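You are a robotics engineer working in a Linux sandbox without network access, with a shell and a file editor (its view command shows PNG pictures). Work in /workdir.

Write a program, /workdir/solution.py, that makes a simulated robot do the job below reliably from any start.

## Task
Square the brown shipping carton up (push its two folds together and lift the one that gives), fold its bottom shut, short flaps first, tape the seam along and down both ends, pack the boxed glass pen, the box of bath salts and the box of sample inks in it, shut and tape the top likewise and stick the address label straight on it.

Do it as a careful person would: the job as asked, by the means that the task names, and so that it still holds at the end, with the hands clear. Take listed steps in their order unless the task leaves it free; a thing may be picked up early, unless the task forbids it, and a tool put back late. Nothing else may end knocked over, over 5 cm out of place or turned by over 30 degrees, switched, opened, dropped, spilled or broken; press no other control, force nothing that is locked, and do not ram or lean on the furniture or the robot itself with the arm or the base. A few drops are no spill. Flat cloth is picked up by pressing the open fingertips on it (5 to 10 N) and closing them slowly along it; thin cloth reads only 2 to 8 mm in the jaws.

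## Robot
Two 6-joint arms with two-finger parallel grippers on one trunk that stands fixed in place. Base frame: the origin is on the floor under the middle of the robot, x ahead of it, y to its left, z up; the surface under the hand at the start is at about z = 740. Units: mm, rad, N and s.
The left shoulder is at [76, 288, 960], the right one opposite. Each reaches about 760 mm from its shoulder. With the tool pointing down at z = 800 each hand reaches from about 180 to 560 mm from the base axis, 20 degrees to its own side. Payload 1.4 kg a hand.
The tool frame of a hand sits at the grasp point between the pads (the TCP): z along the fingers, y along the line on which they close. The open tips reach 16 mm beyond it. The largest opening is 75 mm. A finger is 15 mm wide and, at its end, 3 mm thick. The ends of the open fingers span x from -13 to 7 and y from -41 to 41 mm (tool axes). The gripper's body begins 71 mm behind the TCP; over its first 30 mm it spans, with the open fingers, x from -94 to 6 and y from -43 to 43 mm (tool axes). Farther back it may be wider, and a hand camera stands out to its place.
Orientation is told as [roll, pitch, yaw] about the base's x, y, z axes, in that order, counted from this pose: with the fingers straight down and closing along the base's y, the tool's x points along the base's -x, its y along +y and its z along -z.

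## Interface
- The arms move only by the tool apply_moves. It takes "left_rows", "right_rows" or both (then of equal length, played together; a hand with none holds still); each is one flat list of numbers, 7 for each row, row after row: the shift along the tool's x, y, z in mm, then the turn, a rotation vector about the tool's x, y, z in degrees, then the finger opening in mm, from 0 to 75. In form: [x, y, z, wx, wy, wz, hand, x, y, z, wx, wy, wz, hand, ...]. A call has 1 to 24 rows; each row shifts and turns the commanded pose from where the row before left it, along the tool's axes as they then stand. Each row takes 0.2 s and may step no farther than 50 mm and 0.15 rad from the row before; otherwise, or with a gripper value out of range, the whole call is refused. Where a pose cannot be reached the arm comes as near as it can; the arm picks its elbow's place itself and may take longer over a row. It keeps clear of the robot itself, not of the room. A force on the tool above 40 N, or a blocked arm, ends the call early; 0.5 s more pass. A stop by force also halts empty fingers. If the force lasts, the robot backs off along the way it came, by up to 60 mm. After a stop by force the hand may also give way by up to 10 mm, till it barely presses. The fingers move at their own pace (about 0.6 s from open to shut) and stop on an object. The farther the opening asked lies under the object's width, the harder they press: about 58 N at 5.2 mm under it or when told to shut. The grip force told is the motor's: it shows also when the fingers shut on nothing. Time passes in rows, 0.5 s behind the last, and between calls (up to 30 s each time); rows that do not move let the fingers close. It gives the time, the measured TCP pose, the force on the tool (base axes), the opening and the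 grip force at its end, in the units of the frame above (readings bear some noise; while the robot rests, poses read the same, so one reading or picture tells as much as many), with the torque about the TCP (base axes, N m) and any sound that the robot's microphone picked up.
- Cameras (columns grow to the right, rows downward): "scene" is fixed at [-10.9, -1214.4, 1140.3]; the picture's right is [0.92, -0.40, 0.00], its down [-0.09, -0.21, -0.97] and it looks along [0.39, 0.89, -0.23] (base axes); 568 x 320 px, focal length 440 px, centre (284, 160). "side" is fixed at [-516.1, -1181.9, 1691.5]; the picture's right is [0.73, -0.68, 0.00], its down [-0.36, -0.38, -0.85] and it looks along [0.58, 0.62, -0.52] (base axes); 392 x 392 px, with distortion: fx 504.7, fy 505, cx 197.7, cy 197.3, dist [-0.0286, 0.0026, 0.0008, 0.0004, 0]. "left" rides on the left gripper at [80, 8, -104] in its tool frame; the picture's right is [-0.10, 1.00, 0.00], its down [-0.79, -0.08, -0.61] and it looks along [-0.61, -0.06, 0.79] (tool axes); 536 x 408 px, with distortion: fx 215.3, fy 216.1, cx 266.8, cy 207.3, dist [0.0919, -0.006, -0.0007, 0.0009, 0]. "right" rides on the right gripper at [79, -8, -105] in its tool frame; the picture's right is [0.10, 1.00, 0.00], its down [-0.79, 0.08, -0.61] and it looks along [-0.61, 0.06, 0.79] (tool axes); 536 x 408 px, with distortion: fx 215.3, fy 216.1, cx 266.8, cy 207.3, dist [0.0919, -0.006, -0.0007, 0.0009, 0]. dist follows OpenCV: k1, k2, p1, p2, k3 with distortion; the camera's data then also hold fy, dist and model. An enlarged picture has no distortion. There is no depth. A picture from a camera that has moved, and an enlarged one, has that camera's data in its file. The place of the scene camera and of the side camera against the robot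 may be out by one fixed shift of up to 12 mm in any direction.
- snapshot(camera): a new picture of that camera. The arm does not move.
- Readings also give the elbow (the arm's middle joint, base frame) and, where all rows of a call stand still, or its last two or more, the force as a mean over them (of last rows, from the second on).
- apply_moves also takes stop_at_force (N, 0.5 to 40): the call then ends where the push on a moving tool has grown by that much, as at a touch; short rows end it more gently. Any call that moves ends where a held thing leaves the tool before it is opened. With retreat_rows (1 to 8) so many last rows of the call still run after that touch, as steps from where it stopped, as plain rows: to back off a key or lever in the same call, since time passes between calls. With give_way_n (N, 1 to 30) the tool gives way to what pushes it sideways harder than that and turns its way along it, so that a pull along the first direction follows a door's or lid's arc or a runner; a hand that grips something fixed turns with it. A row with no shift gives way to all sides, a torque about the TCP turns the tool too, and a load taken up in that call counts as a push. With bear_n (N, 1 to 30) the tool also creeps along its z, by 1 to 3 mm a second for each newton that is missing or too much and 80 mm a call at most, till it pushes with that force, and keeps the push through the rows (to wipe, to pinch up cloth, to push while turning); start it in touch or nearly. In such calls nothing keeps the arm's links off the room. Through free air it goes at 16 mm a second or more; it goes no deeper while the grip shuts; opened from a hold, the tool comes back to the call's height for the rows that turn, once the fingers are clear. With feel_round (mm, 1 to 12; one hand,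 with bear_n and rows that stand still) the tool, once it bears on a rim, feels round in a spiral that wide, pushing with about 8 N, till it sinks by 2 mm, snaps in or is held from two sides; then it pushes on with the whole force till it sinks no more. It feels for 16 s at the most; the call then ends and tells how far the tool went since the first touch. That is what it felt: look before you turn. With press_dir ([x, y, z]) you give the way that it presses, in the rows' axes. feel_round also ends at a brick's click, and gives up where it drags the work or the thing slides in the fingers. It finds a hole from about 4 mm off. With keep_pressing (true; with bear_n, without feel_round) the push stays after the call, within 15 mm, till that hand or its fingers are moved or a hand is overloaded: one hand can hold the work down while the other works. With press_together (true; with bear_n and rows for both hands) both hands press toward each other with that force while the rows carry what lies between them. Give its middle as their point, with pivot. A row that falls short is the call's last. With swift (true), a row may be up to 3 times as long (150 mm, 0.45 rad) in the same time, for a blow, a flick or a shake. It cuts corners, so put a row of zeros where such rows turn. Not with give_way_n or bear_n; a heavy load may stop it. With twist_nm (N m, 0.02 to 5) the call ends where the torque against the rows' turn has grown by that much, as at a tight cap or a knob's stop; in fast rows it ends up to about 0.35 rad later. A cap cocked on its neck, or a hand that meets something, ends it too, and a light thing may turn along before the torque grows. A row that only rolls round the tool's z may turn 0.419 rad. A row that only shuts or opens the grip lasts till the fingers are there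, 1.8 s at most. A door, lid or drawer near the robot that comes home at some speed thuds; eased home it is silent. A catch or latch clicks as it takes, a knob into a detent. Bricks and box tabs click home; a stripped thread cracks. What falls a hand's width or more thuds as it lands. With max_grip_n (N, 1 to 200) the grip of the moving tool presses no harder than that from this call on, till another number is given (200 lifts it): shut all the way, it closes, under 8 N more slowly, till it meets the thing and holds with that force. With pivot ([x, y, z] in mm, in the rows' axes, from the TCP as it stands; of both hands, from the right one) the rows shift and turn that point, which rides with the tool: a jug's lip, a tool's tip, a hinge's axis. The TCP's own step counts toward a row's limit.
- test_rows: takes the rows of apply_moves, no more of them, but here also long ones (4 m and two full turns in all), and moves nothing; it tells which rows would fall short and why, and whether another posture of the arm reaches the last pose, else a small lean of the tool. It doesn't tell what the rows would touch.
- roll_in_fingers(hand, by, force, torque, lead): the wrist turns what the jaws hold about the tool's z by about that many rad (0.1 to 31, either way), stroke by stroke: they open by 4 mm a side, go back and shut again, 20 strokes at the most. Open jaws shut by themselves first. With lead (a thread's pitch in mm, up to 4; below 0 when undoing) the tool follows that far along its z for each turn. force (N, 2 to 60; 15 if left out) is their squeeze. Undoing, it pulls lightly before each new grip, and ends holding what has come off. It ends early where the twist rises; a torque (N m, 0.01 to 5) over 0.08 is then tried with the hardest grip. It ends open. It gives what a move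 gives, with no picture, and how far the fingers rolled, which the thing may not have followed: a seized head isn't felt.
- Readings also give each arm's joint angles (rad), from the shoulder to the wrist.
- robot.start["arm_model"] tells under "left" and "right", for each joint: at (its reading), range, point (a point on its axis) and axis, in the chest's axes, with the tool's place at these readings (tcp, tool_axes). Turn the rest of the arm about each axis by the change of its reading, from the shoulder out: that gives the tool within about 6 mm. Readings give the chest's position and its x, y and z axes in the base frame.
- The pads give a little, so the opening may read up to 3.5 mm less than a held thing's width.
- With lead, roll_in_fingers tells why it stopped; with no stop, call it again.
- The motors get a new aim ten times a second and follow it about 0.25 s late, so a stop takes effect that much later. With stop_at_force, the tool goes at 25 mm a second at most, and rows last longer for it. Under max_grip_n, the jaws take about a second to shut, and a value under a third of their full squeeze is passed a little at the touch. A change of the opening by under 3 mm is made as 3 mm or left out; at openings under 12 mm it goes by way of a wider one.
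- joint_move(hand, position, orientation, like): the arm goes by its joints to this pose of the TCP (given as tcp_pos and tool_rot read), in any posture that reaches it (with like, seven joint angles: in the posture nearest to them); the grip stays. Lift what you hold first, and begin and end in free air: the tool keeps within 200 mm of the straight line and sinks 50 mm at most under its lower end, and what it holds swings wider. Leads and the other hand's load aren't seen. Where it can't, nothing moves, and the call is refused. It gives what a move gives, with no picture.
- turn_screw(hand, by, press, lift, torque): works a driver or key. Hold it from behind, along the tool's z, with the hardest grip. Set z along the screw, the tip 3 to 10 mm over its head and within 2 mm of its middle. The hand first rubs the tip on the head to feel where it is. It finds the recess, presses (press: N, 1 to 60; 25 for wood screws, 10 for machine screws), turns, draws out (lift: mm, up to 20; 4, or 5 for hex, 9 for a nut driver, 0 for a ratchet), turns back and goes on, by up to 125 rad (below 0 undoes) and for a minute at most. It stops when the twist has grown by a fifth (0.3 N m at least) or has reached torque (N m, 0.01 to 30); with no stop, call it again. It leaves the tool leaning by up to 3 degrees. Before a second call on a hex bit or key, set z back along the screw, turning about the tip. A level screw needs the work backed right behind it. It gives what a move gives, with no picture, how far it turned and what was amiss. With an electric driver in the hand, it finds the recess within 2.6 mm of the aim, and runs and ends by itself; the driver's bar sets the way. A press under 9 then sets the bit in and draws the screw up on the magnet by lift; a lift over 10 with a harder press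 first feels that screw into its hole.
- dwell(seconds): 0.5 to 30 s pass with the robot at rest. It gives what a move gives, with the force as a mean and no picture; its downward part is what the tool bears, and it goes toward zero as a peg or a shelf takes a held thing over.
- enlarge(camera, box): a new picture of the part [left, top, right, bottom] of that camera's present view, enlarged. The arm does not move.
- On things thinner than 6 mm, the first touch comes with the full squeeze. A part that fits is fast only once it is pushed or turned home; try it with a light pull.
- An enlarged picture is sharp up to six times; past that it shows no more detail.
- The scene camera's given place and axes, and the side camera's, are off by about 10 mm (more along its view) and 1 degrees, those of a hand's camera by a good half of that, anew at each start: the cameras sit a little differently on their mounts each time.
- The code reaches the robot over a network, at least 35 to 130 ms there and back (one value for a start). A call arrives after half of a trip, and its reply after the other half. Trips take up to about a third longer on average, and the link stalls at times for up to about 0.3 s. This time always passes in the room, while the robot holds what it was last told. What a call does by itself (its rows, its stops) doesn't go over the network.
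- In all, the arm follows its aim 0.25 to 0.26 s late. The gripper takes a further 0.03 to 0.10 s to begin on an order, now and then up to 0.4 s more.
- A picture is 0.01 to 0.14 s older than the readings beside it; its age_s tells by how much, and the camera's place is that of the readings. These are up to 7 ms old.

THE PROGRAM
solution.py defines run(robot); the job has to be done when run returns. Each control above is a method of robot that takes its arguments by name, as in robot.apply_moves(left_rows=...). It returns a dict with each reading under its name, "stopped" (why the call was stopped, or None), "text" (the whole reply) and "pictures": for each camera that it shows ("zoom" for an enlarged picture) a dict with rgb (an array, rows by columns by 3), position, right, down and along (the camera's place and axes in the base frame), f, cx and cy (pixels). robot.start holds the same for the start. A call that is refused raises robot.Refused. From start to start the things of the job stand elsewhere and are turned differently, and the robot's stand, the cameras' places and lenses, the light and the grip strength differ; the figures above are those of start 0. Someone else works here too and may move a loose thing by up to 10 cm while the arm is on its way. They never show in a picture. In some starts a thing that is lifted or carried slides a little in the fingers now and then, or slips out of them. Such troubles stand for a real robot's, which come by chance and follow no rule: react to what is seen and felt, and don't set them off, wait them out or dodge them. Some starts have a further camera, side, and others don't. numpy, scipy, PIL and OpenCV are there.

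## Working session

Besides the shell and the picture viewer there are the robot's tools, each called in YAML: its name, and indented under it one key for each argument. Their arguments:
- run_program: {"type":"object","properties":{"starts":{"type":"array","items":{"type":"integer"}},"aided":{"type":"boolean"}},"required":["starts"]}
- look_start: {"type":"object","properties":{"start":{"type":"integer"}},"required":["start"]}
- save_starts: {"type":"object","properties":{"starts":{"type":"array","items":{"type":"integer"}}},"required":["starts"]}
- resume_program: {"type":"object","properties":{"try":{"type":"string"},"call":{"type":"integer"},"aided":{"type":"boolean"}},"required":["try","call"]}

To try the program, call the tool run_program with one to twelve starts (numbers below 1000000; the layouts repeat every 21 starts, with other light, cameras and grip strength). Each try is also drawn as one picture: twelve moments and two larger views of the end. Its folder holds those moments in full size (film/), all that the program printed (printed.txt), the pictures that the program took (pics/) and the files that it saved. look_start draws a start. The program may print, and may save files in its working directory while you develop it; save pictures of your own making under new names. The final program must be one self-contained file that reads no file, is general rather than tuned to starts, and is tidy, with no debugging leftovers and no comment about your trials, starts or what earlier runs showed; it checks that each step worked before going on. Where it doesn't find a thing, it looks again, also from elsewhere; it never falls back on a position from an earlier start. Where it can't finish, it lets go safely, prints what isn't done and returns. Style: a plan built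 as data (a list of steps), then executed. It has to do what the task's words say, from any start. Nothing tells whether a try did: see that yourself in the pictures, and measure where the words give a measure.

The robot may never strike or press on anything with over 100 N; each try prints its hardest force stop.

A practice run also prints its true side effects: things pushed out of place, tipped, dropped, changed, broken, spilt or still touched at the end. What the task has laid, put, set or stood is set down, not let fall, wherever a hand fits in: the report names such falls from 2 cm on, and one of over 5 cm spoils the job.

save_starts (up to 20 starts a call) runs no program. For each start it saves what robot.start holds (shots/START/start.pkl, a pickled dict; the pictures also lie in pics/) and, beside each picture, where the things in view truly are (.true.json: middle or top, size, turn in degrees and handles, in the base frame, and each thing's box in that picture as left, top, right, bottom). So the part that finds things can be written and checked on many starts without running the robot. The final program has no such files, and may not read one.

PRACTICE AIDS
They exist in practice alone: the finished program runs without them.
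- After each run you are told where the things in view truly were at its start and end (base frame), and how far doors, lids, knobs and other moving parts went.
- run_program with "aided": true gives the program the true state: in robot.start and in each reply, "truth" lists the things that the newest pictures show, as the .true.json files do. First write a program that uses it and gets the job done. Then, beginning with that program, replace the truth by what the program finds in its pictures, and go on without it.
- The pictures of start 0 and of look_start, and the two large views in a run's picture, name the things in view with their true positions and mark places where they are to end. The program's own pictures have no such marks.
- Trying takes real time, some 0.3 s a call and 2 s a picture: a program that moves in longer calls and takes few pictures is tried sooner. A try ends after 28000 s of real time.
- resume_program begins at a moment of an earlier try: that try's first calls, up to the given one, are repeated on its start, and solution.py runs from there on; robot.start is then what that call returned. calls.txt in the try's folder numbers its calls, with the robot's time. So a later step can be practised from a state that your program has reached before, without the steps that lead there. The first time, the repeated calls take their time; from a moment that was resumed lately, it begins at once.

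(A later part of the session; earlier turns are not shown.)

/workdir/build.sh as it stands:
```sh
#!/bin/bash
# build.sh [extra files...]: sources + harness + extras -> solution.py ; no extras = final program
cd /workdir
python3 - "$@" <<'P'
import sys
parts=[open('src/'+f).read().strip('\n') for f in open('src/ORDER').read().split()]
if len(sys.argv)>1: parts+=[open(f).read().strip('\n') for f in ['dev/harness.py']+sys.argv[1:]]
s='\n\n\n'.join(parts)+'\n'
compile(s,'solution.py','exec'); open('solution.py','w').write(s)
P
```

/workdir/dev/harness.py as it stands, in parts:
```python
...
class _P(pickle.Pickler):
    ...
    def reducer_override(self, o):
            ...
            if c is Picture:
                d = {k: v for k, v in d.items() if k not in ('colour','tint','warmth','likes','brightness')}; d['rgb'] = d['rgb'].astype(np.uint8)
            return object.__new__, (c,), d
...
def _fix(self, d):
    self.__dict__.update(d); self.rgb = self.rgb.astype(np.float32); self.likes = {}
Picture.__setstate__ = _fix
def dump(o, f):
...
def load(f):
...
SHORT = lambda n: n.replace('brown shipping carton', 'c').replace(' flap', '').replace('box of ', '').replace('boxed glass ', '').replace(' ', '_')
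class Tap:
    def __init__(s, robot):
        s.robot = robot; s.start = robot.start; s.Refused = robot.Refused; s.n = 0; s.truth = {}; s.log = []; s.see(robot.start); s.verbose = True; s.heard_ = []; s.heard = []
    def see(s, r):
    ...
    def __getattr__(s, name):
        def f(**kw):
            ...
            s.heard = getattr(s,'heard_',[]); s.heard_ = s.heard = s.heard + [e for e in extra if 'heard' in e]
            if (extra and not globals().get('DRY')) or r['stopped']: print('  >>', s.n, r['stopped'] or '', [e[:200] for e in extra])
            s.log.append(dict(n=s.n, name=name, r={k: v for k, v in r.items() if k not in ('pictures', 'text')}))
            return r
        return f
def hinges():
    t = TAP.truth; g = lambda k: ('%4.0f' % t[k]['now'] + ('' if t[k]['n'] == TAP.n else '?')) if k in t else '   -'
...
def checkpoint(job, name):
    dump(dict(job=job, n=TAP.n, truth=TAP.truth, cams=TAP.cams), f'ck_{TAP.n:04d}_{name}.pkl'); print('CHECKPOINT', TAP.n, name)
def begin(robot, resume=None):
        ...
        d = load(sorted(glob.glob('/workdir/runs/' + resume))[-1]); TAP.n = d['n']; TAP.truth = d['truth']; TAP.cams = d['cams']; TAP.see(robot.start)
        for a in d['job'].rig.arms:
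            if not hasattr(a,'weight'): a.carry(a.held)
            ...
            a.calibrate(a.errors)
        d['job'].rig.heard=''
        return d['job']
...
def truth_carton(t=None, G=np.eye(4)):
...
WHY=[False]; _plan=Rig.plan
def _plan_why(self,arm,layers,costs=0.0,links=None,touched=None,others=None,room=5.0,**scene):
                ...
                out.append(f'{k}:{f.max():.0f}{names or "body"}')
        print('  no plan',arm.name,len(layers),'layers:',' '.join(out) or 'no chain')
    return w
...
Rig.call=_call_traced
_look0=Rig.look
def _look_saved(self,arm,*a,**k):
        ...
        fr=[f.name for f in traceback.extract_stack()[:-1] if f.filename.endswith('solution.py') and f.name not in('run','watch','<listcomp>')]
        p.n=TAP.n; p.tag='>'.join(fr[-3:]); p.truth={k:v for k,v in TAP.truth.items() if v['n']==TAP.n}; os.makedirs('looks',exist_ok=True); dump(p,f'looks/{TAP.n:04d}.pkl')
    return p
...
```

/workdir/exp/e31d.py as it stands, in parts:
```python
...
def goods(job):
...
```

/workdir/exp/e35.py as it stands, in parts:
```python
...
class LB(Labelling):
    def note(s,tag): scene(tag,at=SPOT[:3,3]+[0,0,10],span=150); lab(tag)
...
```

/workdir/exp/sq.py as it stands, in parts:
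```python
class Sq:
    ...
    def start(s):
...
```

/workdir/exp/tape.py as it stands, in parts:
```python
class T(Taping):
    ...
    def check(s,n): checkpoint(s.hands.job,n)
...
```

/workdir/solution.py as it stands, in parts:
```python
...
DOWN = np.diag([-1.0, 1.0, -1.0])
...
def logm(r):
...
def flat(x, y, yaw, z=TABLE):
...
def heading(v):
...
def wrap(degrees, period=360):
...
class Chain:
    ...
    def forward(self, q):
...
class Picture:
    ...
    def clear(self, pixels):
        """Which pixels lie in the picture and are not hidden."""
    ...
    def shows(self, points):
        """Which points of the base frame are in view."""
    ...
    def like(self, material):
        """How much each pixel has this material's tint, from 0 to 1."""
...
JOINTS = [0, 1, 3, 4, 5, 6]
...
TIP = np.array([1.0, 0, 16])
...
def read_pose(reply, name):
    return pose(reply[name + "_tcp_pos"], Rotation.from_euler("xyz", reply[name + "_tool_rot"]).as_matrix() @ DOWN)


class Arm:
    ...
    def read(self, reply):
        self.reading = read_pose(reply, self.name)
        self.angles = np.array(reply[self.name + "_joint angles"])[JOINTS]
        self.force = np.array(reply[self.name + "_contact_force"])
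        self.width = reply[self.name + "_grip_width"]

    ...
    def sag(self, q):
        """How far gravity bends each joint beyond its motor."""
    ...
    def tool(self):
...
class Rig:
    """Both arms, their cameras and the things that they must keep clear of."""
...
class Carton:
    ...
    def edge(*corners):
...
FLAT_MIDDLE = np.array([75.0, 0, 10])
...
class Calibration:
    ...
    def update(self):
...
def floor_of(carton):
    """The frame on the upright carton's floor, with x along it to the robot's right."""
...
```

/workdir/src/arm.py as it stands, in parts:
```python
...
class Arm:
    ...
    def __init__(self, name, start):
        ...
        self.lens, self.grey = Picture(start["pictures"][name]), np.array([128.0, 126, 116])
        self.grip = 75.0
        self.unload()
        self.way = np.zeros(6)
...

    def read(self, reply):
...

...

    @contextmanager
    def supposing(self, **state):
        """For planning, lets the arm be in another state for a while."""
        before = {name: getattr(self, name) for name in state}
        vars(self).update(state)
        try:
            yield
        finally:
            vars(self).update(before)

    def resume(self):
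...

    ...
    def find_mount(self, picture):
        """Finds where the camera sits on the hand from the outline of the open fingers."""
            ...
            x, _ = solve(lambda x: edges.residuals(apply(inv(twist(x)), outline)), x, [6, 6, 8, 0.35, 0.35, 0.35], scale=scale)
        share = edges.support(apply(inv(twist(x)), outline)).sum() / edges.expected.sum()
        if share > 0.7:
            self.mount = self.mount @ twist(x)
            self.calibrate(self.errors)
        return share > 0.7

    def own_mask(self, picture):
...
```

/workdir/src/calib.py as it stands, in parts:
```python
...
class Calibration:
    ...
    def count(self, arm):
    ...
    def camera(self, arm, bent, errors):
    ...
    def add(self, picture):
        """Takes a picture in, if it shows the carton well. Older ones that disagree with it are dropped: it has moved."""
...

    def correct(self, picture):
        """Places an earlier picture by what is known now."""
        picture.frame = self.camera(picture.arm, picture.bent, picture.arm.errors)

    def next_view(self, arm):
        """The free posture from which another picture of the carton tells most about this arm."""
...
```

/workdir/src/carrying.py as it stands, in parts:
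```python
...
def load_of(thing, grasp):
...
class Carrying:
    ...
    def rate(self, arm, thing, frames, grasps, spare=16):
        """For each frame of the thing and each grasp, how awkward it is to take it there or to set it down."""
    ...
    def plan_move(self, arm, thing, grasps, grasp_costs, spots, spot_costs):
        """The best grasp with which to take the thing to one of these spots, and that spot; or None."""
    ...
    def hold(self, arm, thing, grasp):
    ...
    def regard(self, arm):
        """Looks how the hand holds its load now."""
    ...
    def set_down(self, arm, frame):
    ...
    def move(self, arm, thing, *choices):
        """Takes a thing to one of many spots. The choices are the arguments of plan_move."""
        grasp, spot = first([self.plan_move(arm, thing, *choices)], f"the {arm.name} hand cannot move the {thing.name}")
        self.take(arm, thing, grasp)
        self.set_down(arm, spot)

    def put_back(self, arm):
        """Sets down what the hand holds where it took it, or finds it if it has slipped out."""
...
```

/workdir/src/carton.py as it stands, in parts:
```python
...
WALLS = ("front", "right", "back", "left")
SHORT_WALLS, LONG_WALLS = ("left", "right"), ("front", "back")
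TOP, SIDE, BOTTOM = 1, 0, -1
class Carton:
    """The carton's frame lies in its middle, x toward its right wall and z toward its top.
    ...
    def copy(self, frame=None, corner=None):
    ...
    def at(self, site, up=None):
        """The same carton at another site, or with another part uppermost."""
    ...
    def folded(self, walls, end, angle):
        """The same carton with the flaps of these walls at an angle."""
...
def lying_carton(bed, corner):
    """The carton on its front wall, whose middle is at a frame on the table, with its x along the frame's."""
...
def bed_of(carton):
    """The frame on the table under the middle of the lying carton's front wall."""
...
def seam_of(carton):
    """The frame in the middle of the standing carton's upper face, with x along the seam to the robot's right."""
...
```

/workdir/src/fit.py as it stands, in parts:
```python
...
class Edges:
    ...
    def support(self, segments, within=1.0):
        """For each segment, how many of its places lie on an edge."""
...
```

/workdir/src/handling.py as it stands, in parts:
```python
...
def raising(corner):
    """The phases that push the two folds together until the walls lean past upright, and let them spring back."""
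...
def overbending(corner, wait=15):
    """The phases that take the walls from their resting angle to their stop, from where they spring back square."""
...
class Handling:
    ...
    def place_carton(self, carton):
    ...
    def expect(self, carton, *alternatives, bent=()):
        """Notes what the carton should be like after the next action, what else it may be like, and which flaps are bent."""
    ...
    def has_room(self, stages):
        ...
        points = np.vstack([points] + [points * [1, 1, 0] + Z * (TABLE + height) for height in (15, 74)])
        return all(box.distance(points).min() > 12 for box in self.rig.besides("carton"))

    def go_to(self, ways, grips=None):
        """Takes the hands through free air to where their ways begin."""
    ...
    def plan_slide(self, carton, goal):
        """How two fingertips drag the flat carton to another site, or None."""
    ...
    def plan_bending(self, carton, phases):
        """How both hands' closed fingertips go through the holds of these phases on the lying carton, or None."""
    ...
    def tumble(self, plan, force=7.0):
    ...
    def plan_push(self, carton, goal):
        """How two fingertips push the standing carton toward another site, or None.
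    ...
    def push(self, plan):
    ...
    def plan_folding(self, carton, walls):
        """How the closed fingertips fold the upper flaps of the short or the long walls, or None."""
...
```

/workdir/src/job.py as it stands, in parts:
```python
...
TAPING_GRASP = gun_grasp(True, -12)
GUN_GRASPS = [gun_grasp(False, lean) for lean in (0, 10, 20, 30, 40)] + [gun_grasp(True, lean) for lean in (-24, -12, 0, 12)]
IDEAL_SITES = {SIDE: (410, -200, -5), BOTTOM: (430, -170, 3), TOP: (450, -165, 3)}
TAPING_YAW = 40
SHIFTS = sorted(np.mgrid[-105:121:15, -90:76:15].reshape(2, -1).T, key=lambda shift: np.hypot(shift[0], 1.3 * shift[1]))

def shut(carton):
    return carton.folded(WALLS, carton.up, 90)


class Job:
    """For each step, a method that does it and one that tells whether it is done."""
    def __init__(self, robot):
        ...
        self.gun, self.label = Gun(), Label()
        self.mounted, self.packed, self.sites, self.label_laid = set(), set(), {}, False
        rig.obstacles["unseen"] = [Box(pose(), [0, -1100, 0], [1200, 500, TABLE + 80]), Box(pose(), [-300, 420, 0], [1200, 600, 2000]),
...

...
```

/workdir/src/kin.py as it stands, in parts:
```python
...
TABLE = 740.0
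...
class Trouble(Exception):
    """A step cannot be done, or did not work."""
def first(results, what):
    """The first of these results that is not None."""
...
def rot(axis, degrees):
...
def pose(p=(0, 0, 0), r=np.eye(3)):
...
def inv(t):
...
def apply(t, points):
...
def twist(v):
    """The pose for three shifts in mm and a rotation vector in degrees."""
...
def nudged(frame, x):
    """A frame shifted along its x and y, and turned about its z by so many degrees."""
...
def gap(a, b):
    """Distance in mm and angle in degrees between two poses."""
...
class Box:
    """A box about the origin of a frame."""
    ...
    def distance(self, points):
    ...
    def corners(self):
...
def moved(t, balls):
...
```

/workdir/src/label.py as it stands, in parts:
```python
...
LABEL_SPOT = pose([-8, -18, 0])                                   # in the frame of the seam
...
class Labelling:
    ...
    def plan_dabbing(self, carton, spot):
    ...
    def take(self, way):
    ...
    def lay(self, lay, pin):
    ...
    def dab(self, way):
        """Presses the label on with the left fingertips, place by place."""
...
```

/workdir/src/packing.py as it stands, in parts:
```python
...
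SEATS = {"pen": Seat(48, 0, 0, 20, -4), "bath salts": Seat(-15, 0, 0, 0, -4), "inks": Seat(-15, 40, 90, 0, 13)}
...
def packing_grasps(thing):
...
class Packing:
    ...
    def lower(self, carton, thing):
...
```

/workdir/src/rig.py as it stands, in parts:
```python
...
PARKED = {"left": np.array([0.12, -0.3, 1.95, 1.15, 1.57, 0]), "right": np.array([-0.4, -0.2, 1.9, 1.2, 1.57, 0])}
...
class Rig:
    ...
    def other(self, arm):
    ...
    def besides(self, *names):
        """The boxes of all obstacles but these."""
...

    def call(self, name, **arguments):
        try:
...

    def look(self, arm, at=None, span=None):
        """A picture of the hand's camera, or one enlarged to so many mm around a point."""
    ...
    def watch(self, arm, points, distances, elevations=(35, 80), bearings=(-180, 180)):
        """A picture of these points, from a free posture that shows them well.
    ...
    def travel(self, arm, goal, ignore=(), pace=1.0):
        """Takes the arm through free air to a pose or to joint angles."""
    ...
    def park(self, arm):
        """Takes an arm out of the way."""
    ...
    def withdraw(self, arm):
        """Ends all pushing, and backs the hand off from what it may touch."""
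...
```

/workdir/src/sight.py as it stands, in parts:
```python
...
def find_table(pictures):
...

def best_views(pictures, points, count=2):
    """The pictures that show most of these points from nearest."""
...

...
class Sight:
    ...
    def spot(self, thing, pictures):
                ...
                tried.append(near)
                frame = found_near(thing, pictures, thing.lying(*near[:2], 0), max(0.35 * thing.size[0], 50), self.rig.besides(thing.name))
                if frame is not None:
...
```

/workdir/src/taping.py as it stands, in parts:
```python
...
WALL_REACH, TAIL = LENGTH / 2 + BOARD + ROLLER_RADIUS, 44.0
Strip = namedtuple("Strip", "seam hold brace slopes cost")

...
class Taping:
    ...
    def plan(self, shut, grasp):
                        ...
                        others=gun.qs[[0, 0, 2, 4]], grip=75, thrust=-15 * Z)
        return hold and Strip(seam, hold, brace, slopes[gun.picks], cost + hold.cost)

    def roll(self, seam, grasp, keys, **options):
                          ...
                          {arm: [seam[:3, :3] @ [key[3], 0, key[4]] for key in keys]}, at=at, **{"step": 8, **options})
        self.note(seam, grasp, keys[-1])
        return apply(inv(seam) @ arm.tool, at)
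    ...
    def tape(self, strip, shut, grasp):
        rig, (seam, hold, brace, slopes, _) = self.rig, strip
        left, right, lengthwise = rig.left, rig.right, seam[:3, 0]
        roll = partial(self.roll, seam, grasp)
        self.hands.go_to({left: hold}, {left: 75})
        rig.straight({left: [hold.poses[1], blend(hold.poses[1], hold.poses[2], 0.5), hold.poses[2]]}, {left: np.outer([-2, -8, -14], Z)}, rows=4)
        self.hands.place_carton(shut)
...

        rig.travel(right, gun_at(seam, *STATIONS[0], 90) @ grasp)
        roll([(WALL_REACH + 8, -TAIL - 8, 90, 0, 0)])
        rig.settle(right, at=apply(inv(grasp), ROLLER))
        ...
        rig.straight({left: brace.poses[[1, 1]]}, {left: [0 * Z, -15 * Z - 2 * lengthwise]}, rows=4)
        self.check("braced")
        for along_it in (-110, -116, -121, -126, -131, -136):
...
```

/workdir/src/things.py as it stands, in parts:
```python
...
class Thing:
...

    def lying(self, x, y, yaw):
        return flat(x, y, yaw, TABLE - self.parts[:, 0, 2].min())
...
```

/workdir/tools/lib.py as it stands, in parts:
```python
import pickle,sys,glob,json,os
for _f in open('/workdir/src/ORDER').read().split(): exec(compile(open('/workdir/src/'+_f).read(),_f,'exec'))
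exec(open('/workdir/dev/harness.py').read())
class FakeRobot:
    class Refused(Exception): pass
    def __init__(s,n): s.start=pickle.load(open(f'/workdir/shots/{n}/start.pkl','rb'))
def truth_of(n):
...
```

```bash
cd /workdir && df -h . | tail -1; du -sh runs; ls runs/056_start0 runs/056_start0/pics | head -30; free -g | head -2; python3 - <<'P'
def sub(f,a,b,n=1):
    s=open('/workdir/src/'+f).read(); assert s.count(a)>=1,(f,a); open('/workdir/src/'+f,'w').write(s.replace(a,b) if n==0 else s.replace(a,b,n))
s=open('/workdir/src/job.py').read()
s=s[:s.index('        self.mounted, self.packed')]+'''        self.sites, self.moved, self.packed, self.label_laid = {}, set(), set(), False
        rig.obstacles["room"] = UNSEEN

    def recover(self):
        """Backs the hands off, and sets down what they hold."""
        for arm in self.rig.arms:
            self.rig.withdraw(arm)
        for arm in list(self.carrying.loads):
            self.carrying.put_back(arm)

    def see_carton(self):
        """The carton, looked at anew if it has been touched."""
        hands = self.hands
        if hands.guesses:
            hands.place_carton(self.sight.measure(hands.guesses, hands.bent))
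            hands.guesses = []
        return hands.carton

    # Getting to know the place

    def find_mounts(self):
        for arm in self.rig.arms:
            if not arm.mounted and not arm.find_mount(self.rig.look(arm)):
                arm.find_mount(self.sight.scan(arm.name, (250, 600), (-400, 100)))

    def mounts_found(self):
        return all(arm.mounted for arm in self.rig.arms)

    def calibrate(self):
        rig, calibration = self.rig, self.calibration
        for arm in (rig.right, rig.left):
            calibration.add(rig.look(arm))
        for arm in (rig.right, rig.left):
            rig.park(rig.other(arm))
            for _ in range(14):
                if calibration.count(arm) >= 8:
                    break
                view = calibration.next_view(arm) if calibration.views else None
                if view is None:
                    calibration.add(self.sight.scan(arm.name, (250, 700), (-500, 50)))
                else:
                    rig.travel(arm, view)
                    calibration.add(rig.look(arm))

    def calibrated(self):
        return all(self.calibration.count(arm) >= 7 for arm in self.rig.arms)

    def survey(self):
        sight = self.sight
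        pictures = self.calibration.pictures() + [sight.scan(*area) for area in AREAS[:4]]
        sight.table = table = find_table(pictures)
        board = first([find_board(pictures, table)], "the board with the instructions is not found")
        for thing in [self.label, self.gun, *self.goods.values()]:
            sight.search(thing, pictures)
        self.rig.obstacles["room"] = [Box(table, [-600, TABLE_SIZE[1] + 70, -700], [900, 1700, 1300]), Box(board, [90, -218, 0], [300, 218, 200]),
                                      Box(board @ pose(r=rot(Y, 28)), [-6, -218, -20], [40, 218, 310])]
        self.hands.place_carton(lying_carton(self.calibration.carton, 2))

    def surveyed(self):
        return self.hands.carton is not None

    # Making room

    def plan_taping(self, carton, grasp=TAPING_GRASP):
        with self.rig.right.supposing(**load_of(self.gun, grasp), grip=self.gun.width), self.rig.without(self.gun.name):
            return self.taping.plan(shut(carton), grasp)

    def plan_closing(self, carton):
        """How to fold the long flaps, where the seam can be taped as well; or None."""
        fold = self.hands.plan_folding(carton.folded(SHORT_WALLS, carton.up, 90), LONG_WALLS)
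        return fold and self.plan_taping(carton) and fold

    def suits(self, carton):
        """Whether all can be done with the carton at its site that is to be done there."""
        hands, turned = self.hands, carton.at([*carton.site[:2], TAPING_YAW])
        if not self.sight.on_table(carton.frame[:3, 3], 90 if carton.up else 70):
            return False
        if carton.up == SIDE:
            return hands.plan_bending(carton, raising(2) + overbending(66)) and hands.plan_tumble(carton, carton.at(self.sites[BOTTOM], BOTTOM))
        return (hands.plan_tumble(carton.at(carton.site, SIDE), carton) and hands.plan_push(carton, turned)
                and hands.plan_folding(carton, SHORT_WALLS) and self.plan_closing(turned)
                and (carton.up == BOTTOM or self.labelling.plan(shut(turned), self.label.frame)))

    def choose_sites(self):
        """Chooses where the carton shall lie and stand, as if the gun and the goods were out of the way."""
        empty = Carton(np.eye(4))
        with self.rig.without(self.gun.name, *self.goods):
            for up, carton, yaws in ((TOP, empty.folded(WALLS, BOTTOM, 90), [0]), (BOTTOM, empty, [0]), (SIDE, empty, [0, -10, 10])):
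                sites = (np.add(IDEAL_SITES[up], [*shift, yaw]) for shift in SHIFTS for yaw in yaws)
                self.sites[up] = first((site for site in sites if self.suits(carton.at(site, up))), "there is no room to work in")

    def sites_chosen(self):
        return SIDE in self.sites

    def crowding(self, thing, frames):
        """For frames of a thing, by how many mm it reaches into the space that the hands need round the carton."""
        frames, balls, (xs, ys, _) = np.reshape(frames, (-1, 4, 4)), thing.balls(), np.transpose(list(self.sites.values()))
        space = Box(pose(), [-500, ys.min() - 330, 0], [xs.max() + 180, ys.max() + 300, 2000])
        centres = balls[:, :3] @ frames[:, :3, :3].transpose(0, 2, 1) + frames[:, None, :3, 3]
        return np.maximum((balls[:, 3] - space.distance(centres)).max(axis=1), 0)

    def crowding_goods(self):
        return [thing for thing in self.goods.values() if thing.name not in self.moved and self.crowding(thing, thing.frame) > 0]

    def move_goods(self, thing, spots, costs):
        """The left hand takes a box to the best of these spots. Tells whether it can."""
        choices = np.array([(flipped, lean, roll) for flipped in (0, 1) for lean in range(-40, 41, 10) for roll in (0, -8, 8, -15, 15)])
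        grasps, awkward = [box_grasp(thing, *choice) for choice in choices], np.abs(choices) @ [0, 0.05, 0.4]
        return self.carrying.move(self.rig.left, thing, grasps, awkward, spots, costs)

    def clear_goods(self):
        while self.crowding_goods():
            for thing in sorted(self.crowding_goods(), key=lambda thing: -thing.frame[1, 3]):
                spots = np.array([thing.lying(x, y, yaw) for x in range(240, 661, 30) for y in range(100, 431, 25) for yaw in range(0, 360, 30)])
                if self.move_goods(thing, spots, self.crowding(thing, spots) / 3 - spots[:, 1, 3] / 60 + thing.span(spots, X) / 60):
                    self.moved.add(thing.name)
                    break
            else:
                raise Trouble("the goods cannot be moved out of the way")

    def goods_clear(self):
        return not self.crowding_goods()

    def lay_gun_ready(self):
        """Lays the gun out of the way and so that the right hand can take it in the grasp for taping."""
        gun, right = self.gun, self.rig.right
        spots = np.array([gun.lying(x, y, yaw) for x in range(300, 661, 30) for y in range(-800, -439, 30) for yaw in range(0, 360, 12)])
        costs = self.carrying.rate(right, gun, spots, TAPING_GRASP)[:, 0] + self.crowding(gun, spots) / 3
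        if not self.carrying.move(right, gun, GUN_GRASPS, 0, spots, costs):
            raise Trouble("the tape gun cannot be laid ready")
        self.moved.add(gun.name)

    def gun_ready(self):
        gun = self.gun
        return np.isfinite(self.carrying.rate(self.rig.right, gun, gun.frame, TAPING_GRASP)) and (gun.name in self.moved or not self.crowding(gun, gun.frame))

    def return_gun(self):
        spots = [nudged(self.gun.home, [x, y, yaw]) for x in (0, -12, 12) for y in (0, -12, 12) for yaw in (0, -8, 8)]
        costs = np.array([sum(gap(spot, self.gun.home)) for spot in spots])
        if not self.carrying.move(self.rig.right, self.gun, GUN_GRASPS, 0, spots, costs):
            raise Trouble("the tape gun cannot be put back")

    def gun_returned(self):
        return self.gun.home is None or np.less(gap(self.gun.frame, self.gun.home), (28, 15)).all()

    # Squaring the carton, and turning it

    def slide(self):
        self.hands.expect(self.hands.carton)
        carton = self.see_carton()
        goal = lying_carton(bed_of(carton.copy(corner=90).at(self.sites[SIDE])), carton.corner)
        self.hands.slide(first([self.hands.plan_slide(carton, goal)], "the hands cannot slide the carton"))

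    def slid(self):
        carton = self.see_carton()
        near = np.less(gap(bed_of(carton), bed_of(carton.copy(corner=90).at(self.sites[SIDE]))), (22, 6)).all()
        return near and self.suits(lying_carton(bed_of(carton), 90))

    def bend(self, phases):
        carton = self.see_carton()
        self.hands.bend(first([self.hands.plan_bending(carton, phases(carton.corner))], "the hands cannot reach the carton's folds"))

    def open_up(self):
        if self.see_carton().corner < 8 and not self.slid():
            self.slide()
        self.bend(raising)

    def opened_up(self):
        return self.see_carton().corner > 50

    def square(self):
        self.bend(overbending if self.opened_up() else raising)

    def squared(self):
        return self.see_carton().corner > 85

    def arrange(self, planner, yaw):
        """Pushes the standing carton to its site, turned by a yaw, and gives the planner's plan for it there."""
        for attempt in range(5):
            carton = self.see_carton()
            site = np.r_[self.sites[carton.up][:2], yaw]
            plan = (np.abs(carton.site - site) < np.multiply([20, 20, 7], 1 + attempt / 2)).all() and planner(carton)
            if plan:
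                return plan
            pushes = (self.hands.plan_push(carton, carton.at(site + [*shift, 0])) for shift in SHIFTS[:13])
            self.hands.push(first(pushes, "the hands cannot turn the carton"))
        raise Trouble("the carton does not come to its site")

    def plan_tumble(self, carton, toward):
        up = carton.up + np.sign(toward - carton.up)
        goals = (carton.at(self.sites[toward] + [*shift, 0], up) for shift in SHIFTS[:13])
        return next(filter(None, (self.hands.plan_tumble(carton, goal) for goal in goals)), None)

    def turn_over(self, up):
        """Tumbles the carton by quarter turns till this end of it is uppermost."""
        for _ in range(2):
            carton, planner = self.see_carton(), partial(self.plan_tumble, toward=up)
            if carton.up == SIDE:
                self.hands.tumble(first([planner(carton)], "the hands cannot turn the carton over"))
            elif carton.up != up:
                self.hands.tumble(self.arrange(planner, self.sites[carton.up][2]))

    def turned_over(self, up):
        return self.see_carton().up == up

    # Closing an end

    def lowest(self, walls, end):
        """The angle of the less folded of two flaps."""
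        return min(self.see_carton().flaps[wall, end] for wall in walls)

    def fold_short_flaps(self, end):
        self.hands.fold(self.arrange(partial(self.hands.plan_folding, walls=SHORT_WALLS), self.sites[end][2]))

    def short_flaps_folded(self, end):
        return self.lowest(SHORT_WALLS, end) > 82

    def fold_long_flaps(self, end):
        plan = self.arrange(self.plan_closing, TAPING_YAW)
        if not self.hands.fold(plan):
            self.fold_short_flaps(end)

    def long_flaps_folded(self, end):
        return self.lowest(LONG_WALLS, end) > 40

    def tape(self, end):
        rig, gun = self.rig, self.gun
        if not self.long_flaps_folded(end):
            self.fold_long_flaps(end)
        if not self.gun_ready():
            self.lay_gun_ready()
        self.arrange(self.plan_taping, TAPING_YAW)
        self.carrying.take(rig.right, gun, TAPING_GRASP)
        for _ in range(2):
            self.carrying.regard(rig.right)
            strip = first([self.plan_taping(self.hands.carton, gun.grasp)], "the gun cannot be drawn over the carton")
            rig.travel(rig.right, strip.start)
        self.taping.tape(strip, shut(self.hands.carton), gun.grasp)
        self.carrying.set_down(rig.right, gun.frame)

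    def taped(self, end):
        return self.lowest(LONG_WALLS, end) > 80 and self.sight.taped(self.hands.carton)

    # Packing and labelling

    def pack(self, name):
        thing, right, carrying = self.goods[name], self.rig.right, self.carrying
        grasps = packing_grasps(thing)
        self.arrange(partial(self.packing.plan, thing=thing, grasp=grasps[0]), self.sites[TOP][2])
        if carrying.rate(right, thing, thing.frame, grasps).min() > 10:
            spots = [thing.lying(x, y, yaw) for x in range(240, 541, 20) for y in range(-40, 181, 20) for yaw in range(0, 360, 15)]
            if not self.move_goods(thing, spots, carrying.rate(right, thing, spots, grasps).min(axis=1)):
                raise Trouble(f"the left hand cannot pass the {name} to the right one")
        carrying.take(right, thing, grasps[carrying.rate(right, thing, thing.frame, grasps).argmin()])
        self.packing.lower(self.hands.carton, thing)
        self.hands.expect(self.hands.carton)
        if self.sight.inside(right, thing, self.hands.carton):
            self.packed.add(name)
        else:
            self.sight.search(thing)

    def is_packed(self, name):
        return name in self.packed

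    def stick_label(self):
        rig, label, labelling = self.rig, self.label, self.labelling
        if not self.label_laid:
            self.arrange(partial(labelling.plan, label=label.frame), TAPING_YAW)
            rig.park(rig.right)
            rig.watch(rig.left, label.marks(label.frame)[0].corners(), (150, 230), (55, 85))
            self.sight.relook(rig.left, label)
            plan = first([labelling.plan(self.hands.carton, label.frame)], "the label cannot be reached")
            labelling.take(plan.take)
            self.label_laid = True
            labelling.lay(plan.lay, plan.pin)
        carton = self.hands.carton
        self.hands.expect(carton)
        labelling.dab(first([labelling.plan_dabbing(carton, seam_of(carton) @ LABEL_SPOT)], "the label cannot be pressed on"))

    def labelled(self):
        if not self.label_laid:
            return False
        spot = seam_of(self.see_carton()) @ LABEL_SPOT
        picture = self.rig.watch(self.rig.right, self.label.marks(spot)[0].corners(), (180, 260), (60, 88))
        frame = found_near(self.label, [picture], spot, 30)
        self.note("label seen", frame is not None and gap(frame, spot))
        return frame is not None and gap(frame, spot)[1] < 10

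    def clear_hands(self):
        for arm in self.rig.arms:
            self.rig.park(arm)

    def hands_clear(self):
        return all(np.abs(arm.q - PARKED[arm.name]).max() < 0.3 for arm in self.rig.arms)


Step = namedtuple("Step", "name do done arguments", defaults=[()])
TRIES = 4


def closing(name, end):
    return [Step(f"fold the short flaps of the {name}", Job.fold_short_flaps, Job.short_flaps_folded, [end]),
            Step(f"fold the long flaps of the {name}", Job.fold_long_flaps, Job.long_flaps_folded, [end]),
            Step(f"tape the {name}", Job.tape, Job.taped, [end])]


TIDYING = [Step("put the tape gun back", Job.return_gun, Job.gun_returned),
           Step("take the hands clear", Job.clear_hands, Job.hands_clear)]
PLAN = [Step("find how the cameras sit on the hands", Job.find_mounts, Job.mounts_found),
        Step("find the carton and calibrate the arms on it", Job.calibrate, Job.calibrated),
        Step("find the table and the things on it", Job.survey, Job.surveyed),
        Step("choose where to work", Job.choose_sites, Job.sites_chosen),
        Step("move the goods out of the way", Job.clear_goods, Job.goods_clear),
        Step("lay the tape gun ready", Job.lay_gun_ready, Job.gun_ready),
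        Step("slide the flat carton to its site", Job.slide, Job.slid),
        Step("push the carton's folds together", Job.open_up, Job.opened_up),
        Step("square the carton", Job.square, Job.squared),
        Step("stand the carton bottom up", Job.turn_over, Job.turned_over, [BOTTOM]),
        *closing("bottom", BOTTOM),
        Step("stand the carton upright", Job.turn_over, Job.turned_over, [TOP]),
        *(Step(f"pack the {name}", Job.pack, Job.is_packed, [name]) for name in SEATS),
        *closing("top", TOP),
        Step("stick the label on", Job.stick_label, Job.labelled)]


def work(job, step):
    """Does a step until its check is passed. Tells whether it was."""
    troubled = False
    for attempt in range(TRIES + 1):
        try:
            if troubled:
                job.recover()
            troubled = False
            if step.done(job, *step.arguments):
                return True
            if attempt < TRIES:
                step.do(job, *step.arguments)
        except Trouble as trouble:
            print(f"{step.name}: {trouble}")
            troubled = True
    return False


def run(robot):
    job, undone = Job(robot), list(PLAN)
    while undone and work(job, undone[0]):
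        undone.pop(0)
    undone += [step for step in TIDYING if not work(job, step)]
    print("Not done: " + "; ".join(step.name for step in undone) if undone else "Done.")
'''
s=s.replace('''

def shut(carton):''','''UNSEEN = [Box(pose(), [0, -1100, 0], [1200, 500, TABLE + 80]), Box(pose(), [-300, 420, 0], [1200, 600, 2000]),
          Box(pose([550, 0, TABLE], rot(Y, 22)), [0, -650, 0], [300, 20, 310])]           # kept clear of till the room is known


def shut(carton):''',1)
open('/workdir/src/job.py','w').write(s)
sub('sight.py','self.rig.besides(thing.name)','self.rig.besides(thing.name, "room")',0)
sub('sight.py','self.rig.besides("carton")','self.rig.besides("carton", "room")',0)
sub('arm.py','''        self.grip = 75.0
''','''        self.grip, self.mounted = 75.0, False
''')
sub('arm.py','''        share = edges.support(apply(inv(twist(x)), outline)).sum() / edges.expected.sum()
        if share > 0.7:
            self.mount = self.mount @ twist(x)
            self.calibrate(self.errors)
        return share > 0.7
''','''        if edges.support(apply(inv(twist(x)), outline)).sum() > 0.7 * edges.expected.sum():
            self.mount, self.mounted = self.mount @ twist(x), True
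            self.calibrate(self.errors)
        return self.mounted
''')
sub('calib.py','''    def correct(self, picture):
        """Places an earlier picture by what is known now."""
        picture.frame = self.camera(picture.arm, picture.bent, picture.arm.errors)
''','''    def pictures(self):
        """Its pictures, placed by what is known now."""
        for picture, _ in self.views:
            picture.frame = self.camera(picture.arm, picture.bent, picture.arm.errors)
        return [picture for picture, _ in self.views]
''')
sub('rig.py','''    def call(self, name''','''    @contextmanager
    def without(self, *names):
        """For planning, lets these obstacles be gone for a while."""
        obstacles, self.obstacles = self.obstacles, {name: boxes for name, boxes in self.obstacles.items() if name not in names}
        try:
            yield
        finally:
            self.obstacles = obstacles

    def call(self, name''')
sub('things.py','''    def lying(self''','''    def span(self, frames, way):
        """For frames of it, how far it stretches along a direction."""
        return np.abs(way @ frames[:, :3, :3]) @ self.size

    def lying(self''')
sub('carrying.py','''        """Takes a thing to one of many spots. The choices are the arguments of plan_move."""
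        grasp, spot = first([self.plan_move(arm, thing, *choices)], f"the {arm.name} hand cannot move the {thing.name}")
        self.take(arm, thing, grasp)
        self.set_down(arm, spot)
''','''        """Takes a thing to one of many spots, and tells whether it can. The choices are the arguments of plan_move."""
        plan = self.plan_move(arm, thing, *choices)
        if plan:
            self.take(arm, thing, plan[0])
            self.set_down(arm, plan[1])
        return bool(plan)
''')
sub('taping.py','"seam hold brace slopes cost"','"seam start hold brace slopes cost"')
sub('taping.py','Strip(seam, hold, brace,','Strip(seam, gun.qs[0], hold, brace,')
sub('taping.py','(seam, hold, brace, slopes, _)','(seam, _, hold, brace, slopes, _)')
sub('taping.py','''        self.hands.go_to({left: hold}, {left: 75})
''','''        self.hands.expect(shut, bent=[(wall, shut.up) for wall in LONG_WALLS])
        self.hands.go_to({left: hold}, {left: 75})
''')
sub('taping.py','''        rig.travel(right, gun_at(seam, *STATIONS[0], 90) @ grasp)
''','')
sub('taping.py','self.check("braced")','self.note("braced")')
sub('taping.py','self.note(seam, grasp, keys[-1])','self.note("roller", keys[-1], apply(inv(seam) @ arm.tool, at))')
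open('/workdir/src/ORDER','w').write('kin.py cam.py fit.py arm.py rig.py carton.py calib.py things.py sight.py handling.py carrying.py taping.py packing.py label.py job.py\n')
P
```

```text
/dev/vda        252G  3.8G   78G   5% /
1.5G	runs
runs/056_start0:
calls.txt
ck_0046_survey.pkl
film
film.png
looks
pics
printed.txt
recal.pkl
solution.py
trace.txt

runs/056_start0/pics:
000_left.json
000_left.png
000_right.json
000_right.png
000_scene.json
000_scene.png
000_side.json
000_side.png
004_right.json
004_right.png
006_right.json
006_right.png
010_right.json
010_right.png
013_right.json
013_right.png
015_right.json
               total        used        free      shared  buff/cache   available
Mem:               3           0           3           0           0           3
```

```bash
cd /workdir
python3 - <<'P'
s=open('/workdir/dev/harness.py').read()
s=s.replace("d['rgb'] = d['rgb'].astype(np.uint8)","d['rgb'] = cv2.imencode('.png', d['rgb'].astype(np.uint8))[1]; d['hidden'] = np.packbits(d['hidden']); d['arm'] = d['arm'] if KEEP_ARM[0] else d['arm'].name") if False else s
s=s.replace("d['rgb'] = d['rgb'].astype(np.uint8)","d['rgb'] = cv2.imencode('.png', d['rgb'].astype(np.uint8))[1]")
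s=s.replace("self.__dict__.update(d); self.rgb = self.rgb.astype(np.float32); self.likes = {}","self.__dict__.update(d); self.rgb = (self.rgb if self.rgb.ndim == 3 else cv2.imdecode(self.rgb, 1)).astype(np.float32); self.likes = {}")
s=s.replace("""            if (extra and not globals().get('DRY')) or r['stopped']: print('  >>', s.n, r['stopped'] or '', [e[:200] for e in extra])
            s.log.append(dict(n=s.n, name=name, r={k: v for k, v in r.items() if k not in ('pictures', 'text')}))
""","""            s.time = r.get('time', getattr(s, 'time', 0))
            if (extra and not globals().get('DRY')) or r['stopped']: log('  >>', r['stopped'] or '', [e[:200] for e in extra])
""")
s=s.replace("s.robot = robot; s.start","s.time = 0; s.robot = robot; s.start")
s=s.replace("def hinges():","""def log(*a):
    with open('log.txt', 'a') as h: print(TAP.n, f'{TAP.time:.0f}s', *a, file=h)
def hinges():""")
a=s.index("        for a in d['job'].rig.arms:"); b=s.index("        d['job'].rig.heard=''")
s=s[:a]+s[b:]
s=s.replace("print('CHECKPOINT', TAP.n, name)","log('CHECKPOINT', name)")
s=s.replace("print('  no plan',arm.name","(print if WHY[0]=='print' else log)('  no plan',arm.name")
s=s.replace("os.makedirs('looks',exist_ok=True); dump(p,f'looks/{TAP.n:04d}.pkl')","os.makedirs('looks',exist_ok=True); a,p.arm=p.arm,p.arm.name; dump(p,f'looks/{TAP.n:04d}.pkl'); p.arm=a; LOOKS.append(TAP.n)")
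s=s.replace("_look0=Rig.look","_look0=Rig.look; LOOKS=[]")
open('/workdir/dev/harness.py','w').write(s)
P
cat > dev/aid.py <<'E'
# ---- development: logging, checkpoints, truth as a safety net ----
RESUME=None; STOP_AFTER=None; AID=True; JOB=None; PEEK=True
TK={'pen':'pen','bath salts':'bath_salts','inks':'sample_inks','tape gun':'red_tape_gun','label':'address_label'}
def carton_of(t):
    if 'c' in t: return flat(*t['c']['centre'][:2],t['c']['yaw'])
    w=t.get('c_back_wall') or t['c_right_wall']; yaw=heading(-np.array(w['axis']))-90
    T=flat(*w['pivot'][:2],yaw); return T@pose([-265 if 'c_back_wall' in t else -115,0,0])
def aided(): return bool(TAP.truth) and not globals().get('DRY') and hasattr(JOB,'G')
def tframe(th,like=None):
    t=TAP.truth.get(TK[th.name])
    if t is None: return None
    f=JOB.G@pose(t['centre'],rot(Z,t['yaw']+90*(th.name=='label')))
    if like is not None and th.name!='tape gun' and f[:3,0]@like[:3,0]<0: f=nudged(f,[0,0,180])
    return f
def brief(c): return f"{c.site.round(1).tolist()} up{c.frame[2,2]:.2f} c{c.corner:.1f} "+' '.join(str([int(round(c.flaps[w,e])) for w in WALLS]).replace(' ','') for e in (-1,1))
def _note(self,tag,*more):
    if globals().get('DRY'): return
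    rig=JOB.rig; t=TAP.truth.get('address_label')
    log('  .',tag,*[np.round(np.array(m,float),1).tolist() for m in more],*[f"{a.name[0]}{apply(a.tool,TIP)-apply(a.target,TIP)}" for a in rig.arms],'|',brief(truth_carton(G=JOB.G)) if aided() else '',
        *([t['centre'],t['yaw'],t['tilt'],t['foot_top_z']] if t and isinstance(self,Labelling) else []))
    if PEEK and tag in ('arrived','label taken','laid','pinned','dabbed','lowered'):
        for a in rig.arms: rig.look(a)
for _c in (Handling,Taping,Packing,Labelling,Job): _c.note=_note
def record(kind,**d):
    os.makedirs('cases',exist_ok=True); dump(dict(kind=kind,G=getattr(JOB,'G',None),truth=TAP.truth,others={k:v for k,v in JOB.rig.obstacles.items()},table=JOB.sight.table,**d),f'cases/{TAP.n:04d}_{kind}.pkl')
def wrap_method(cls,name):
    def deco(f):
        real=getattr(cls,name); setattr(cls,name,lambda self,*a,**k: f(real,self,*a,**k))
    return deco
@wrap_method(Sight,'measure')
def _(real,self,guesses,flaps=()):
    n=len(LOOKS); t0=time.process_time()
    if aided() and AID:
        pictures=[self.rig.watch(arm,guesses[0].corners(),(290,400),(40,75)) for arm in self.rig.arms]
        c=self.carton_in(pictures,guesses)
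        if c: c.flaps.update({flap:flap_angle(pictures,c,flap) for flap in flaps})
    else:
        try: c=real(self,guesses,flaps)
        except Trouble: c=None
    t=truth_carton(G=JOB.G) if aided() else None
    record('carton',looks=LOOKS[n:],guesses=guesses,flaps=flaps,found=c,true=t)
    log('  seen',c and brief(c),f'cpu{time.process_time()-t0:.0f}')
    if t is not None:
        ok=c is not None and c.up==t.up and np.abs(c.site-t.site).max()<8 and abs(c.corner-t.corner)<4 and max(abs(c.flaps[k]-t.flaps[k]) for k in t.flaps)<8
        log('  true',brief(t),'' if ok else 'BAD')
        if not ok and AID: c=t.at(t.site) if abs(t.frame[2,2]-t.up)<.02 else t
    if c is None: raise Trouble('the carton is not found')
    return c
def _against_truth(self,thing,what):
    f=tframe(thing,thing.frame) if aided() else None
    if f is None: return log('  '+what,thing.name,thing.frame[:2,3],round(heading(thing.frame[:,0])))
    d=inv(f)@thing.frame; bad=np.linalg.norm(d[:2,3])>9 or abs(heading(d[:,0]))>6
    log('  '+what,thing.name,thing.frame[:2,3],round(heading(thing.frame[:,0])),'err',d[:3,3],round(heading(d[:,0]),1),'tilt',TAP.truth[TK[thing.name]]['tilt'],'BAD'*int(bad))
    if bad and AID and TAP.truth[TK[thing.name]]['n']==TAP.n: self.place(thing,thing.lying(*f[:2,3],heading(f[:,0])))
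@wrap_method(Sight,'search')
def _(real,self,thing,pictures=()):
    n=len(LOOKS); before=thing.frame
    try: real(self,thing,pictures)
    except Trouble:
        log('  search FAILED',thing.name)
        if not (aided() and AID): raise
        f=tframe(thing); self.place(thing,thing.lying(*f[:2,3],heading(f[:,0])))
    record('search',looks=[p.n for p in pictures]+LOOKS[n:],name=thing.name,before=before,found=thing.frame); _against_truth(self,thing,'search')
@wrap_method(Sight,'relook')
def _(real,self,arm,thing):
    n=len(LOOKS); before=thing.frame; r=real(self,arm,thing)
    record('relook',looks=LOOKS[n:n+1],name=thing.name,before=before,found=thing.frame); _against_truth(self,thing,f'relook {int(r)}'); return r
@wrap_method(Sight,'grasp_of')
def _(real,self,arm,thing):
    n=len(LOOKS); g=real(self,arm,thing); d=thing.grasp@inv(g); record('grasp',looks=LOOKS[n:],name=thing.name,before=thing.grasp,found=g)
    t=TAP.truth.get(TK[thing.name]) if aided() else None
    log('  grasp',thing.name,'unseen' if g is thing.grasp else '',d[:3,3],np.degrees(logm(d[:3,:3])),'w',arm.width,*(['true-old',apply(JOB.G,t['centre'])-(arm.tool@inv(thing.grasp))[:3,3],'true-new',apply(JOB.G,t['centre'])-(arm.tool@inv(g))[:3,3],t['tilt']] if t else []))
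    if t and AID and np.linalg.norm(apply(JOB.G,t['centre'])-(arm.tool@inv(g))[:3,3])>np.linalg.norm(apply(JOB.G,t['centre'])-(arm.tool@inv(thing.grasp))[:3,3])+4: log('  grasp BAD'); return thing.grasp
    return g
@wrap_method(Sight,'taped')
def _(real,self,carton):
    n=len(LOOKS); r=real(self,carton); record('taped',looks=LOOKS[n:],carton=carton,found=r); log('  taped',r); return r or (aided() and AID)
@wrap_method(Sight,'inside')
def _(real,self,arm,thing,carton):
    n=len(LOOKS); r=real(self,arm,thing,carton); record('inside',looks=LOOKS[n:],carton=carton,name=thing.name,before=thing.frame,found=r)
    f=tframe(thing) if aided() else None
    if f is None: log('  inside',thing.name,r); return r
    d=inv(floor_of(truth_carton(G=JOB.G)))@f; log('  inside',thing.name,r,d[:3,3],round(wrap(heading(d[:,0]),180)),TAP.truth[TK[thing.name]]['tilt'])
    return (np.abs(d[:2,3]).max()<75 and d[2,3]<100) if AID else r
@wrap_method(Job,'survey')
def _(real,self):
    self.G=self.calibration.carton@inv(carton_of(TAP.truth)) if TAP.truth else np.eye(4)
    log('  calib',self.calibration.place,*[a.errors[:11] for a in self.rig.arms]); real(self)
    log('  table',self.sight.table[:2,3],round(heading(self.sight.table[:,0]),1),'board',self.rig.obstacles['room'][1].frame[:2,3])
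@wrap_method(Job,'choose_sites')
def _(real,self):
    real(self); log('  sites',{k:v.tolist() for k,v in self.sites.items()})
@wrap_method(Job,'labelled')
def _(real,self):
    r=real(self)
    if self.label_laid: log('  labelled',r,TAP.truth.get('address_label'))
    return r
_print0=print
def print(*a,**k):
    if 'file' not in k and 'TAP' in globals(): log('PRINT',*a)
    _print0(*a,**k)
_work0=work
def work(job,step):
    k=(PLAN+TIDYING).index(step); log('STEP',k,step.name); t0=time.process_time(); ok=_work0(job,step)
    log('  end',ok,f'cpu{time.process_time()-t0:.0f}'); job.next=k+1
    if k>=2: job.calibration.views=[]
    if ok and k>=2 and not globals().get('DRY'): checkpoint(job,f's{k+1}')
    if (not ok and STOP_ON_FAIL) or k==STOP_AFTER: raise StopIteration
    return ok
STOP_ON_FAIL=True
_run0=run; _Job0=Job.__init__
def run(robot):
    global JOB
    job=begin(robot,RESUME)
    def init(self,robot):
        global JOB
        JOB=self
        if job: vars(self).update(vars(job))
        else: _Job0(self,robot)
    Job.__init__=init
    if job:
        _w=globals()['work']; globals()['work']=lambda j,s: (PLAN+TIDYING).index(s)<job.next or _w(j,s)
    try: _run0(TAP)
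    except StopIteration: print('stopped after step',JOB.next-1)
    except Exception: print(traceback.format_exc()[-900:])
E
cat > tools/dry.py <<'E'
"""dry run of solution.py (dev build) on an ideal robot with stubbed sight: python3 tools/dry.py START [why]"""
import sys,pickle,os,glob,time,json
os.environ['OMP_NUM_THREADS']=os.environ['OPENBLAS_NUM_THREADS']='1'
import numpy as np
N=int(sys.argv[1]); os.makedirs(f'/tmp/dry/{N}',exist_ok=True); os.chdir(f'/tmp/dry/{N}'); open('log.txt','w')
exec(compile(open('/workdir/solution.py').read(),'solution.py','exec'))
TRUE={SHORT(t['name']):t for f in glob.glob(f'/workdir/shots/{N}/pics/*.true.json') for t in json.load(open(f))['things']}
ROOM=json.load(open('/workdir/tools/rooms.json'))[str(N)]
SWEPT=[]
class Dry:
    class Refused(Exception): pass
    def __init__(s,n): s.start=pickle.load(open(f'/workdir/shots/{n}/start.pkl','rb')); s.start.pop('truth',None); s.t=0
    def reply(s):
        r=dict(stopped=None,text='heard: rip, snap',time=s.t)
        for a in JOB.rig.arms:
            m=a.goal-np.radians(a.errors[:6]); m=m-a.sag(m); T=a.motors.forward(m); j=np.zeros(7); j[JOINTS]=m
            r.update({a.name+'_tcp_pos':T[:3,3],a.name+'_tool_rot':Rotation.from_matrix(T[:3,:3]@DOWN.T).as_euler('xyz'),a.name+'_joint angles':j,a.name+'_contact_force':np.zeros(3),a.name+'_torque':np.zeros(3),a.name+'_grip_width':a.grip or (TAKING[0].width if TAKING else JOB.carrying.loads[a].width if a in JOB.carrying.loads else 0)})
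            c,rad=a.balls(a.goal); low=c[0,:,2]-rad<TABLE+70; SWEPT.append((getattr(JOB,'next',0),a.name,c[0][low],rad[low]))
        return r
    def apply_moves(s,**k): s.t+=.5+.2*len(k.get('left_rows') or k.get('right_rows'))/7; return s.reply()
    def joint_move(s,**k): return s.reply()
    def dwell(s,seconds): s.t+=seconds; return s.reply()
    def snapshot(s,camera): return dict(stopped=None,text='',pictures={camera:s.start['pictures'][camera]})
TAKING=[]
@wrap_method(Carrying,'take')
def _(real,self,arm,thing,grasp):
    TAKING[:]=[thing]; log('  take',arm.name,thing.name,thing.frame[:2,3],round(heading(thing.frame[:,0])),'tool z',(thing.frame@grasp)[:3,2].round(2).tolist())
    try: real(self,arm,thing,grasp)
    finally: TAKING.clear()
@wrap_method(Carrying,'set_down')
def _(real,self,arm,frame): log('  put',frame[:2,3],round(heading(frame[:,0]))); real(self,arm,frame)
@wrap_method(Rig,'watch')
def _(real,self,arm,points,*a):
    p=real(self,arm,points,*a); s=p.shows(points).mean()
    if s<.95: log('  poor view',arm.name,round(s,2),a)
    return p
Job.mounts_found=lambda s:True; Job.calibrated=lambda s:True
def _survey(self):
    self.G=np.eye(4); TAP.truth.update(TRUE); self.sight.table=table=flat(ROOM['edge'],ROOM['left']-1300,0); board=flat(*ROOM['board'],0)
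    for th in [self.label,self.gun,*self.goods.values()]:
        f=tframe(th); self.sight.place(th,th.lying(*f[:2,3],heading(f[:,0])))
    self.rig.obstacles['room']=room_boxes(table,board); self.hands.place_carton(lying_carton(carton_of(TRUE),2))
Job.survey=_survey
RNG=np.random.default_rng(N)
def _measure(self,guesses,flaps=()):
    for arm in self.rig.arms: self.rig.watch(arm,guesses[0].corners(),(290,400),(40,75))
    c=guesses[0]; c=c.at(c.site+RNG.normal(0,[4,4,1.5])); log('  seen',brief(c)); return c
Sight.measure=_measure; Sight.relook=lambda s,a,t:True; Sight.grasp_of=lambda s,a,t:t.grasp; Sight.inside=lambda *a:True
_taped=Sight.taped; Sight.taped=lambda s,c:(_taped(s,c),True)[1]
found_near=lambda th,ps,f,r:f
record=lambda *a,**k:None
if len(sys.argv)>2: WHY[0]=True
DRY=True; t0=time.time(); d=Dry(N); run(d); print(N,'dry: robot s',round(d.t),'cpu s',round(time.time()-t0)); pickle.dump((SWEPT,JOB.sites),open('swept.pkl','wb'))
E
python3 - <<'P'
def sub(f,a,b,n=1):
    s=open('/workdir/src/'+f).read(); assert s.count(a)>=1,(f,a); open('/workdir/src/'+f,'w').write(s.replace(a,b) if n==0 else s.replace(a,b,n))
sub('job.py','''[Box(table, [-600, TABLE_SIZE[1] + 70, -700], [900, 1700, 1300]), Box(board, [90, -218, 0], [300, 218, 200]),
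                                      Box(board @ pose(r=rot(Y, 28)), [-6, -218, -20], [40, 218, 310])]
''','''room_boxes(table, board)
''')
sub('sight.py','''def best_views(''','''def room_boxes(table, board):
    """The board with its stand, and the wall beyond the table's left edge."""
    return [Box(board @ pose(r=rot(Y, 28)), [-6, -218, -20], [40, 218, 310]), Box(board, [90, -218, 0], [300, 218, 200]),
            Box(table, [-600, TABLE_SIZE[1] + 70, -700], [900, 1700, 1300])]


def best_views(''')
P
sed -i "s/obstacles\['room'\]\[1\]/obstacles['room'][0]/" dev/aid.py
python3 - <<'P'
exec(open('/workdir/tools/lib.py').read())
for n in range(20):
    t=truth_of(n); c=carton_of(t); l=t.get('leaflet',{})
    print(n,'carton',apply(c,FLAT_MIDDLE)[:2].round(),'leaflet',l.get('centre'),l.get('size'),l.get('yaw'),[k for k in TK.values() if k not in t] if 'TK' in globals() else [k for k in ('pen','bath_salts','sample_inks','red_tape_gun','address_label') if k not in t])
P
```

```text
0 carton [ 406. -243.] leaflet None None None ['red_tape_gun']
1 carton [ 493. -342.] leaflet None None None ['red_tape_gun']
2 carton [ 418. -216.] leaflet None None None ['red_tape_gun']
3 carton [ 517. -152.] leaflet None None None ['red_tape_gun']
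4 carton [ 370. -227.] leaflet None None None ['red_tape_gun']
5 carton [ 441. -268.] leaflet None None None ['red_tape_gun']
6 carton [ 487. -192.] leaflet None None None ['red_tape_gun']
7 carton [ 541. -322.] leaflet None None None ['red_tape_gun']
8 carton [ 468. -270.] leaflet None None None []
9 carton [ 525. -231.] leaflet None None None ['red_tape_gun']
10 carton [ 395. -267.] leaflet None None None ['red_tape_gun']
11 carton [ 484. -212.] leaflet None None None ['red_tape_gun']
12 carton [ 490. -281.] leaflet None None None ['red_tape_gun']
13 carton [ 479. -206.] leaflet None None None ['red_tape_gun']
14 carton [ 390. -164.] leaflet None None None ['red_tape_gun']
15 carton [ 324. -315.] leaflet None None None ['red_tape_gun']
16 carton [ 423. -272.] leaflet None None None ['red_tape_gun']
17 carton [ 419. -300.] leaflet None None None ['red_tape_gun']
18 carton [ 475. -250.] leaflet None None None ['red_tape_gun']
19 carton [ 383. -291.] leaflet None None None ['red_tape_gun']
```

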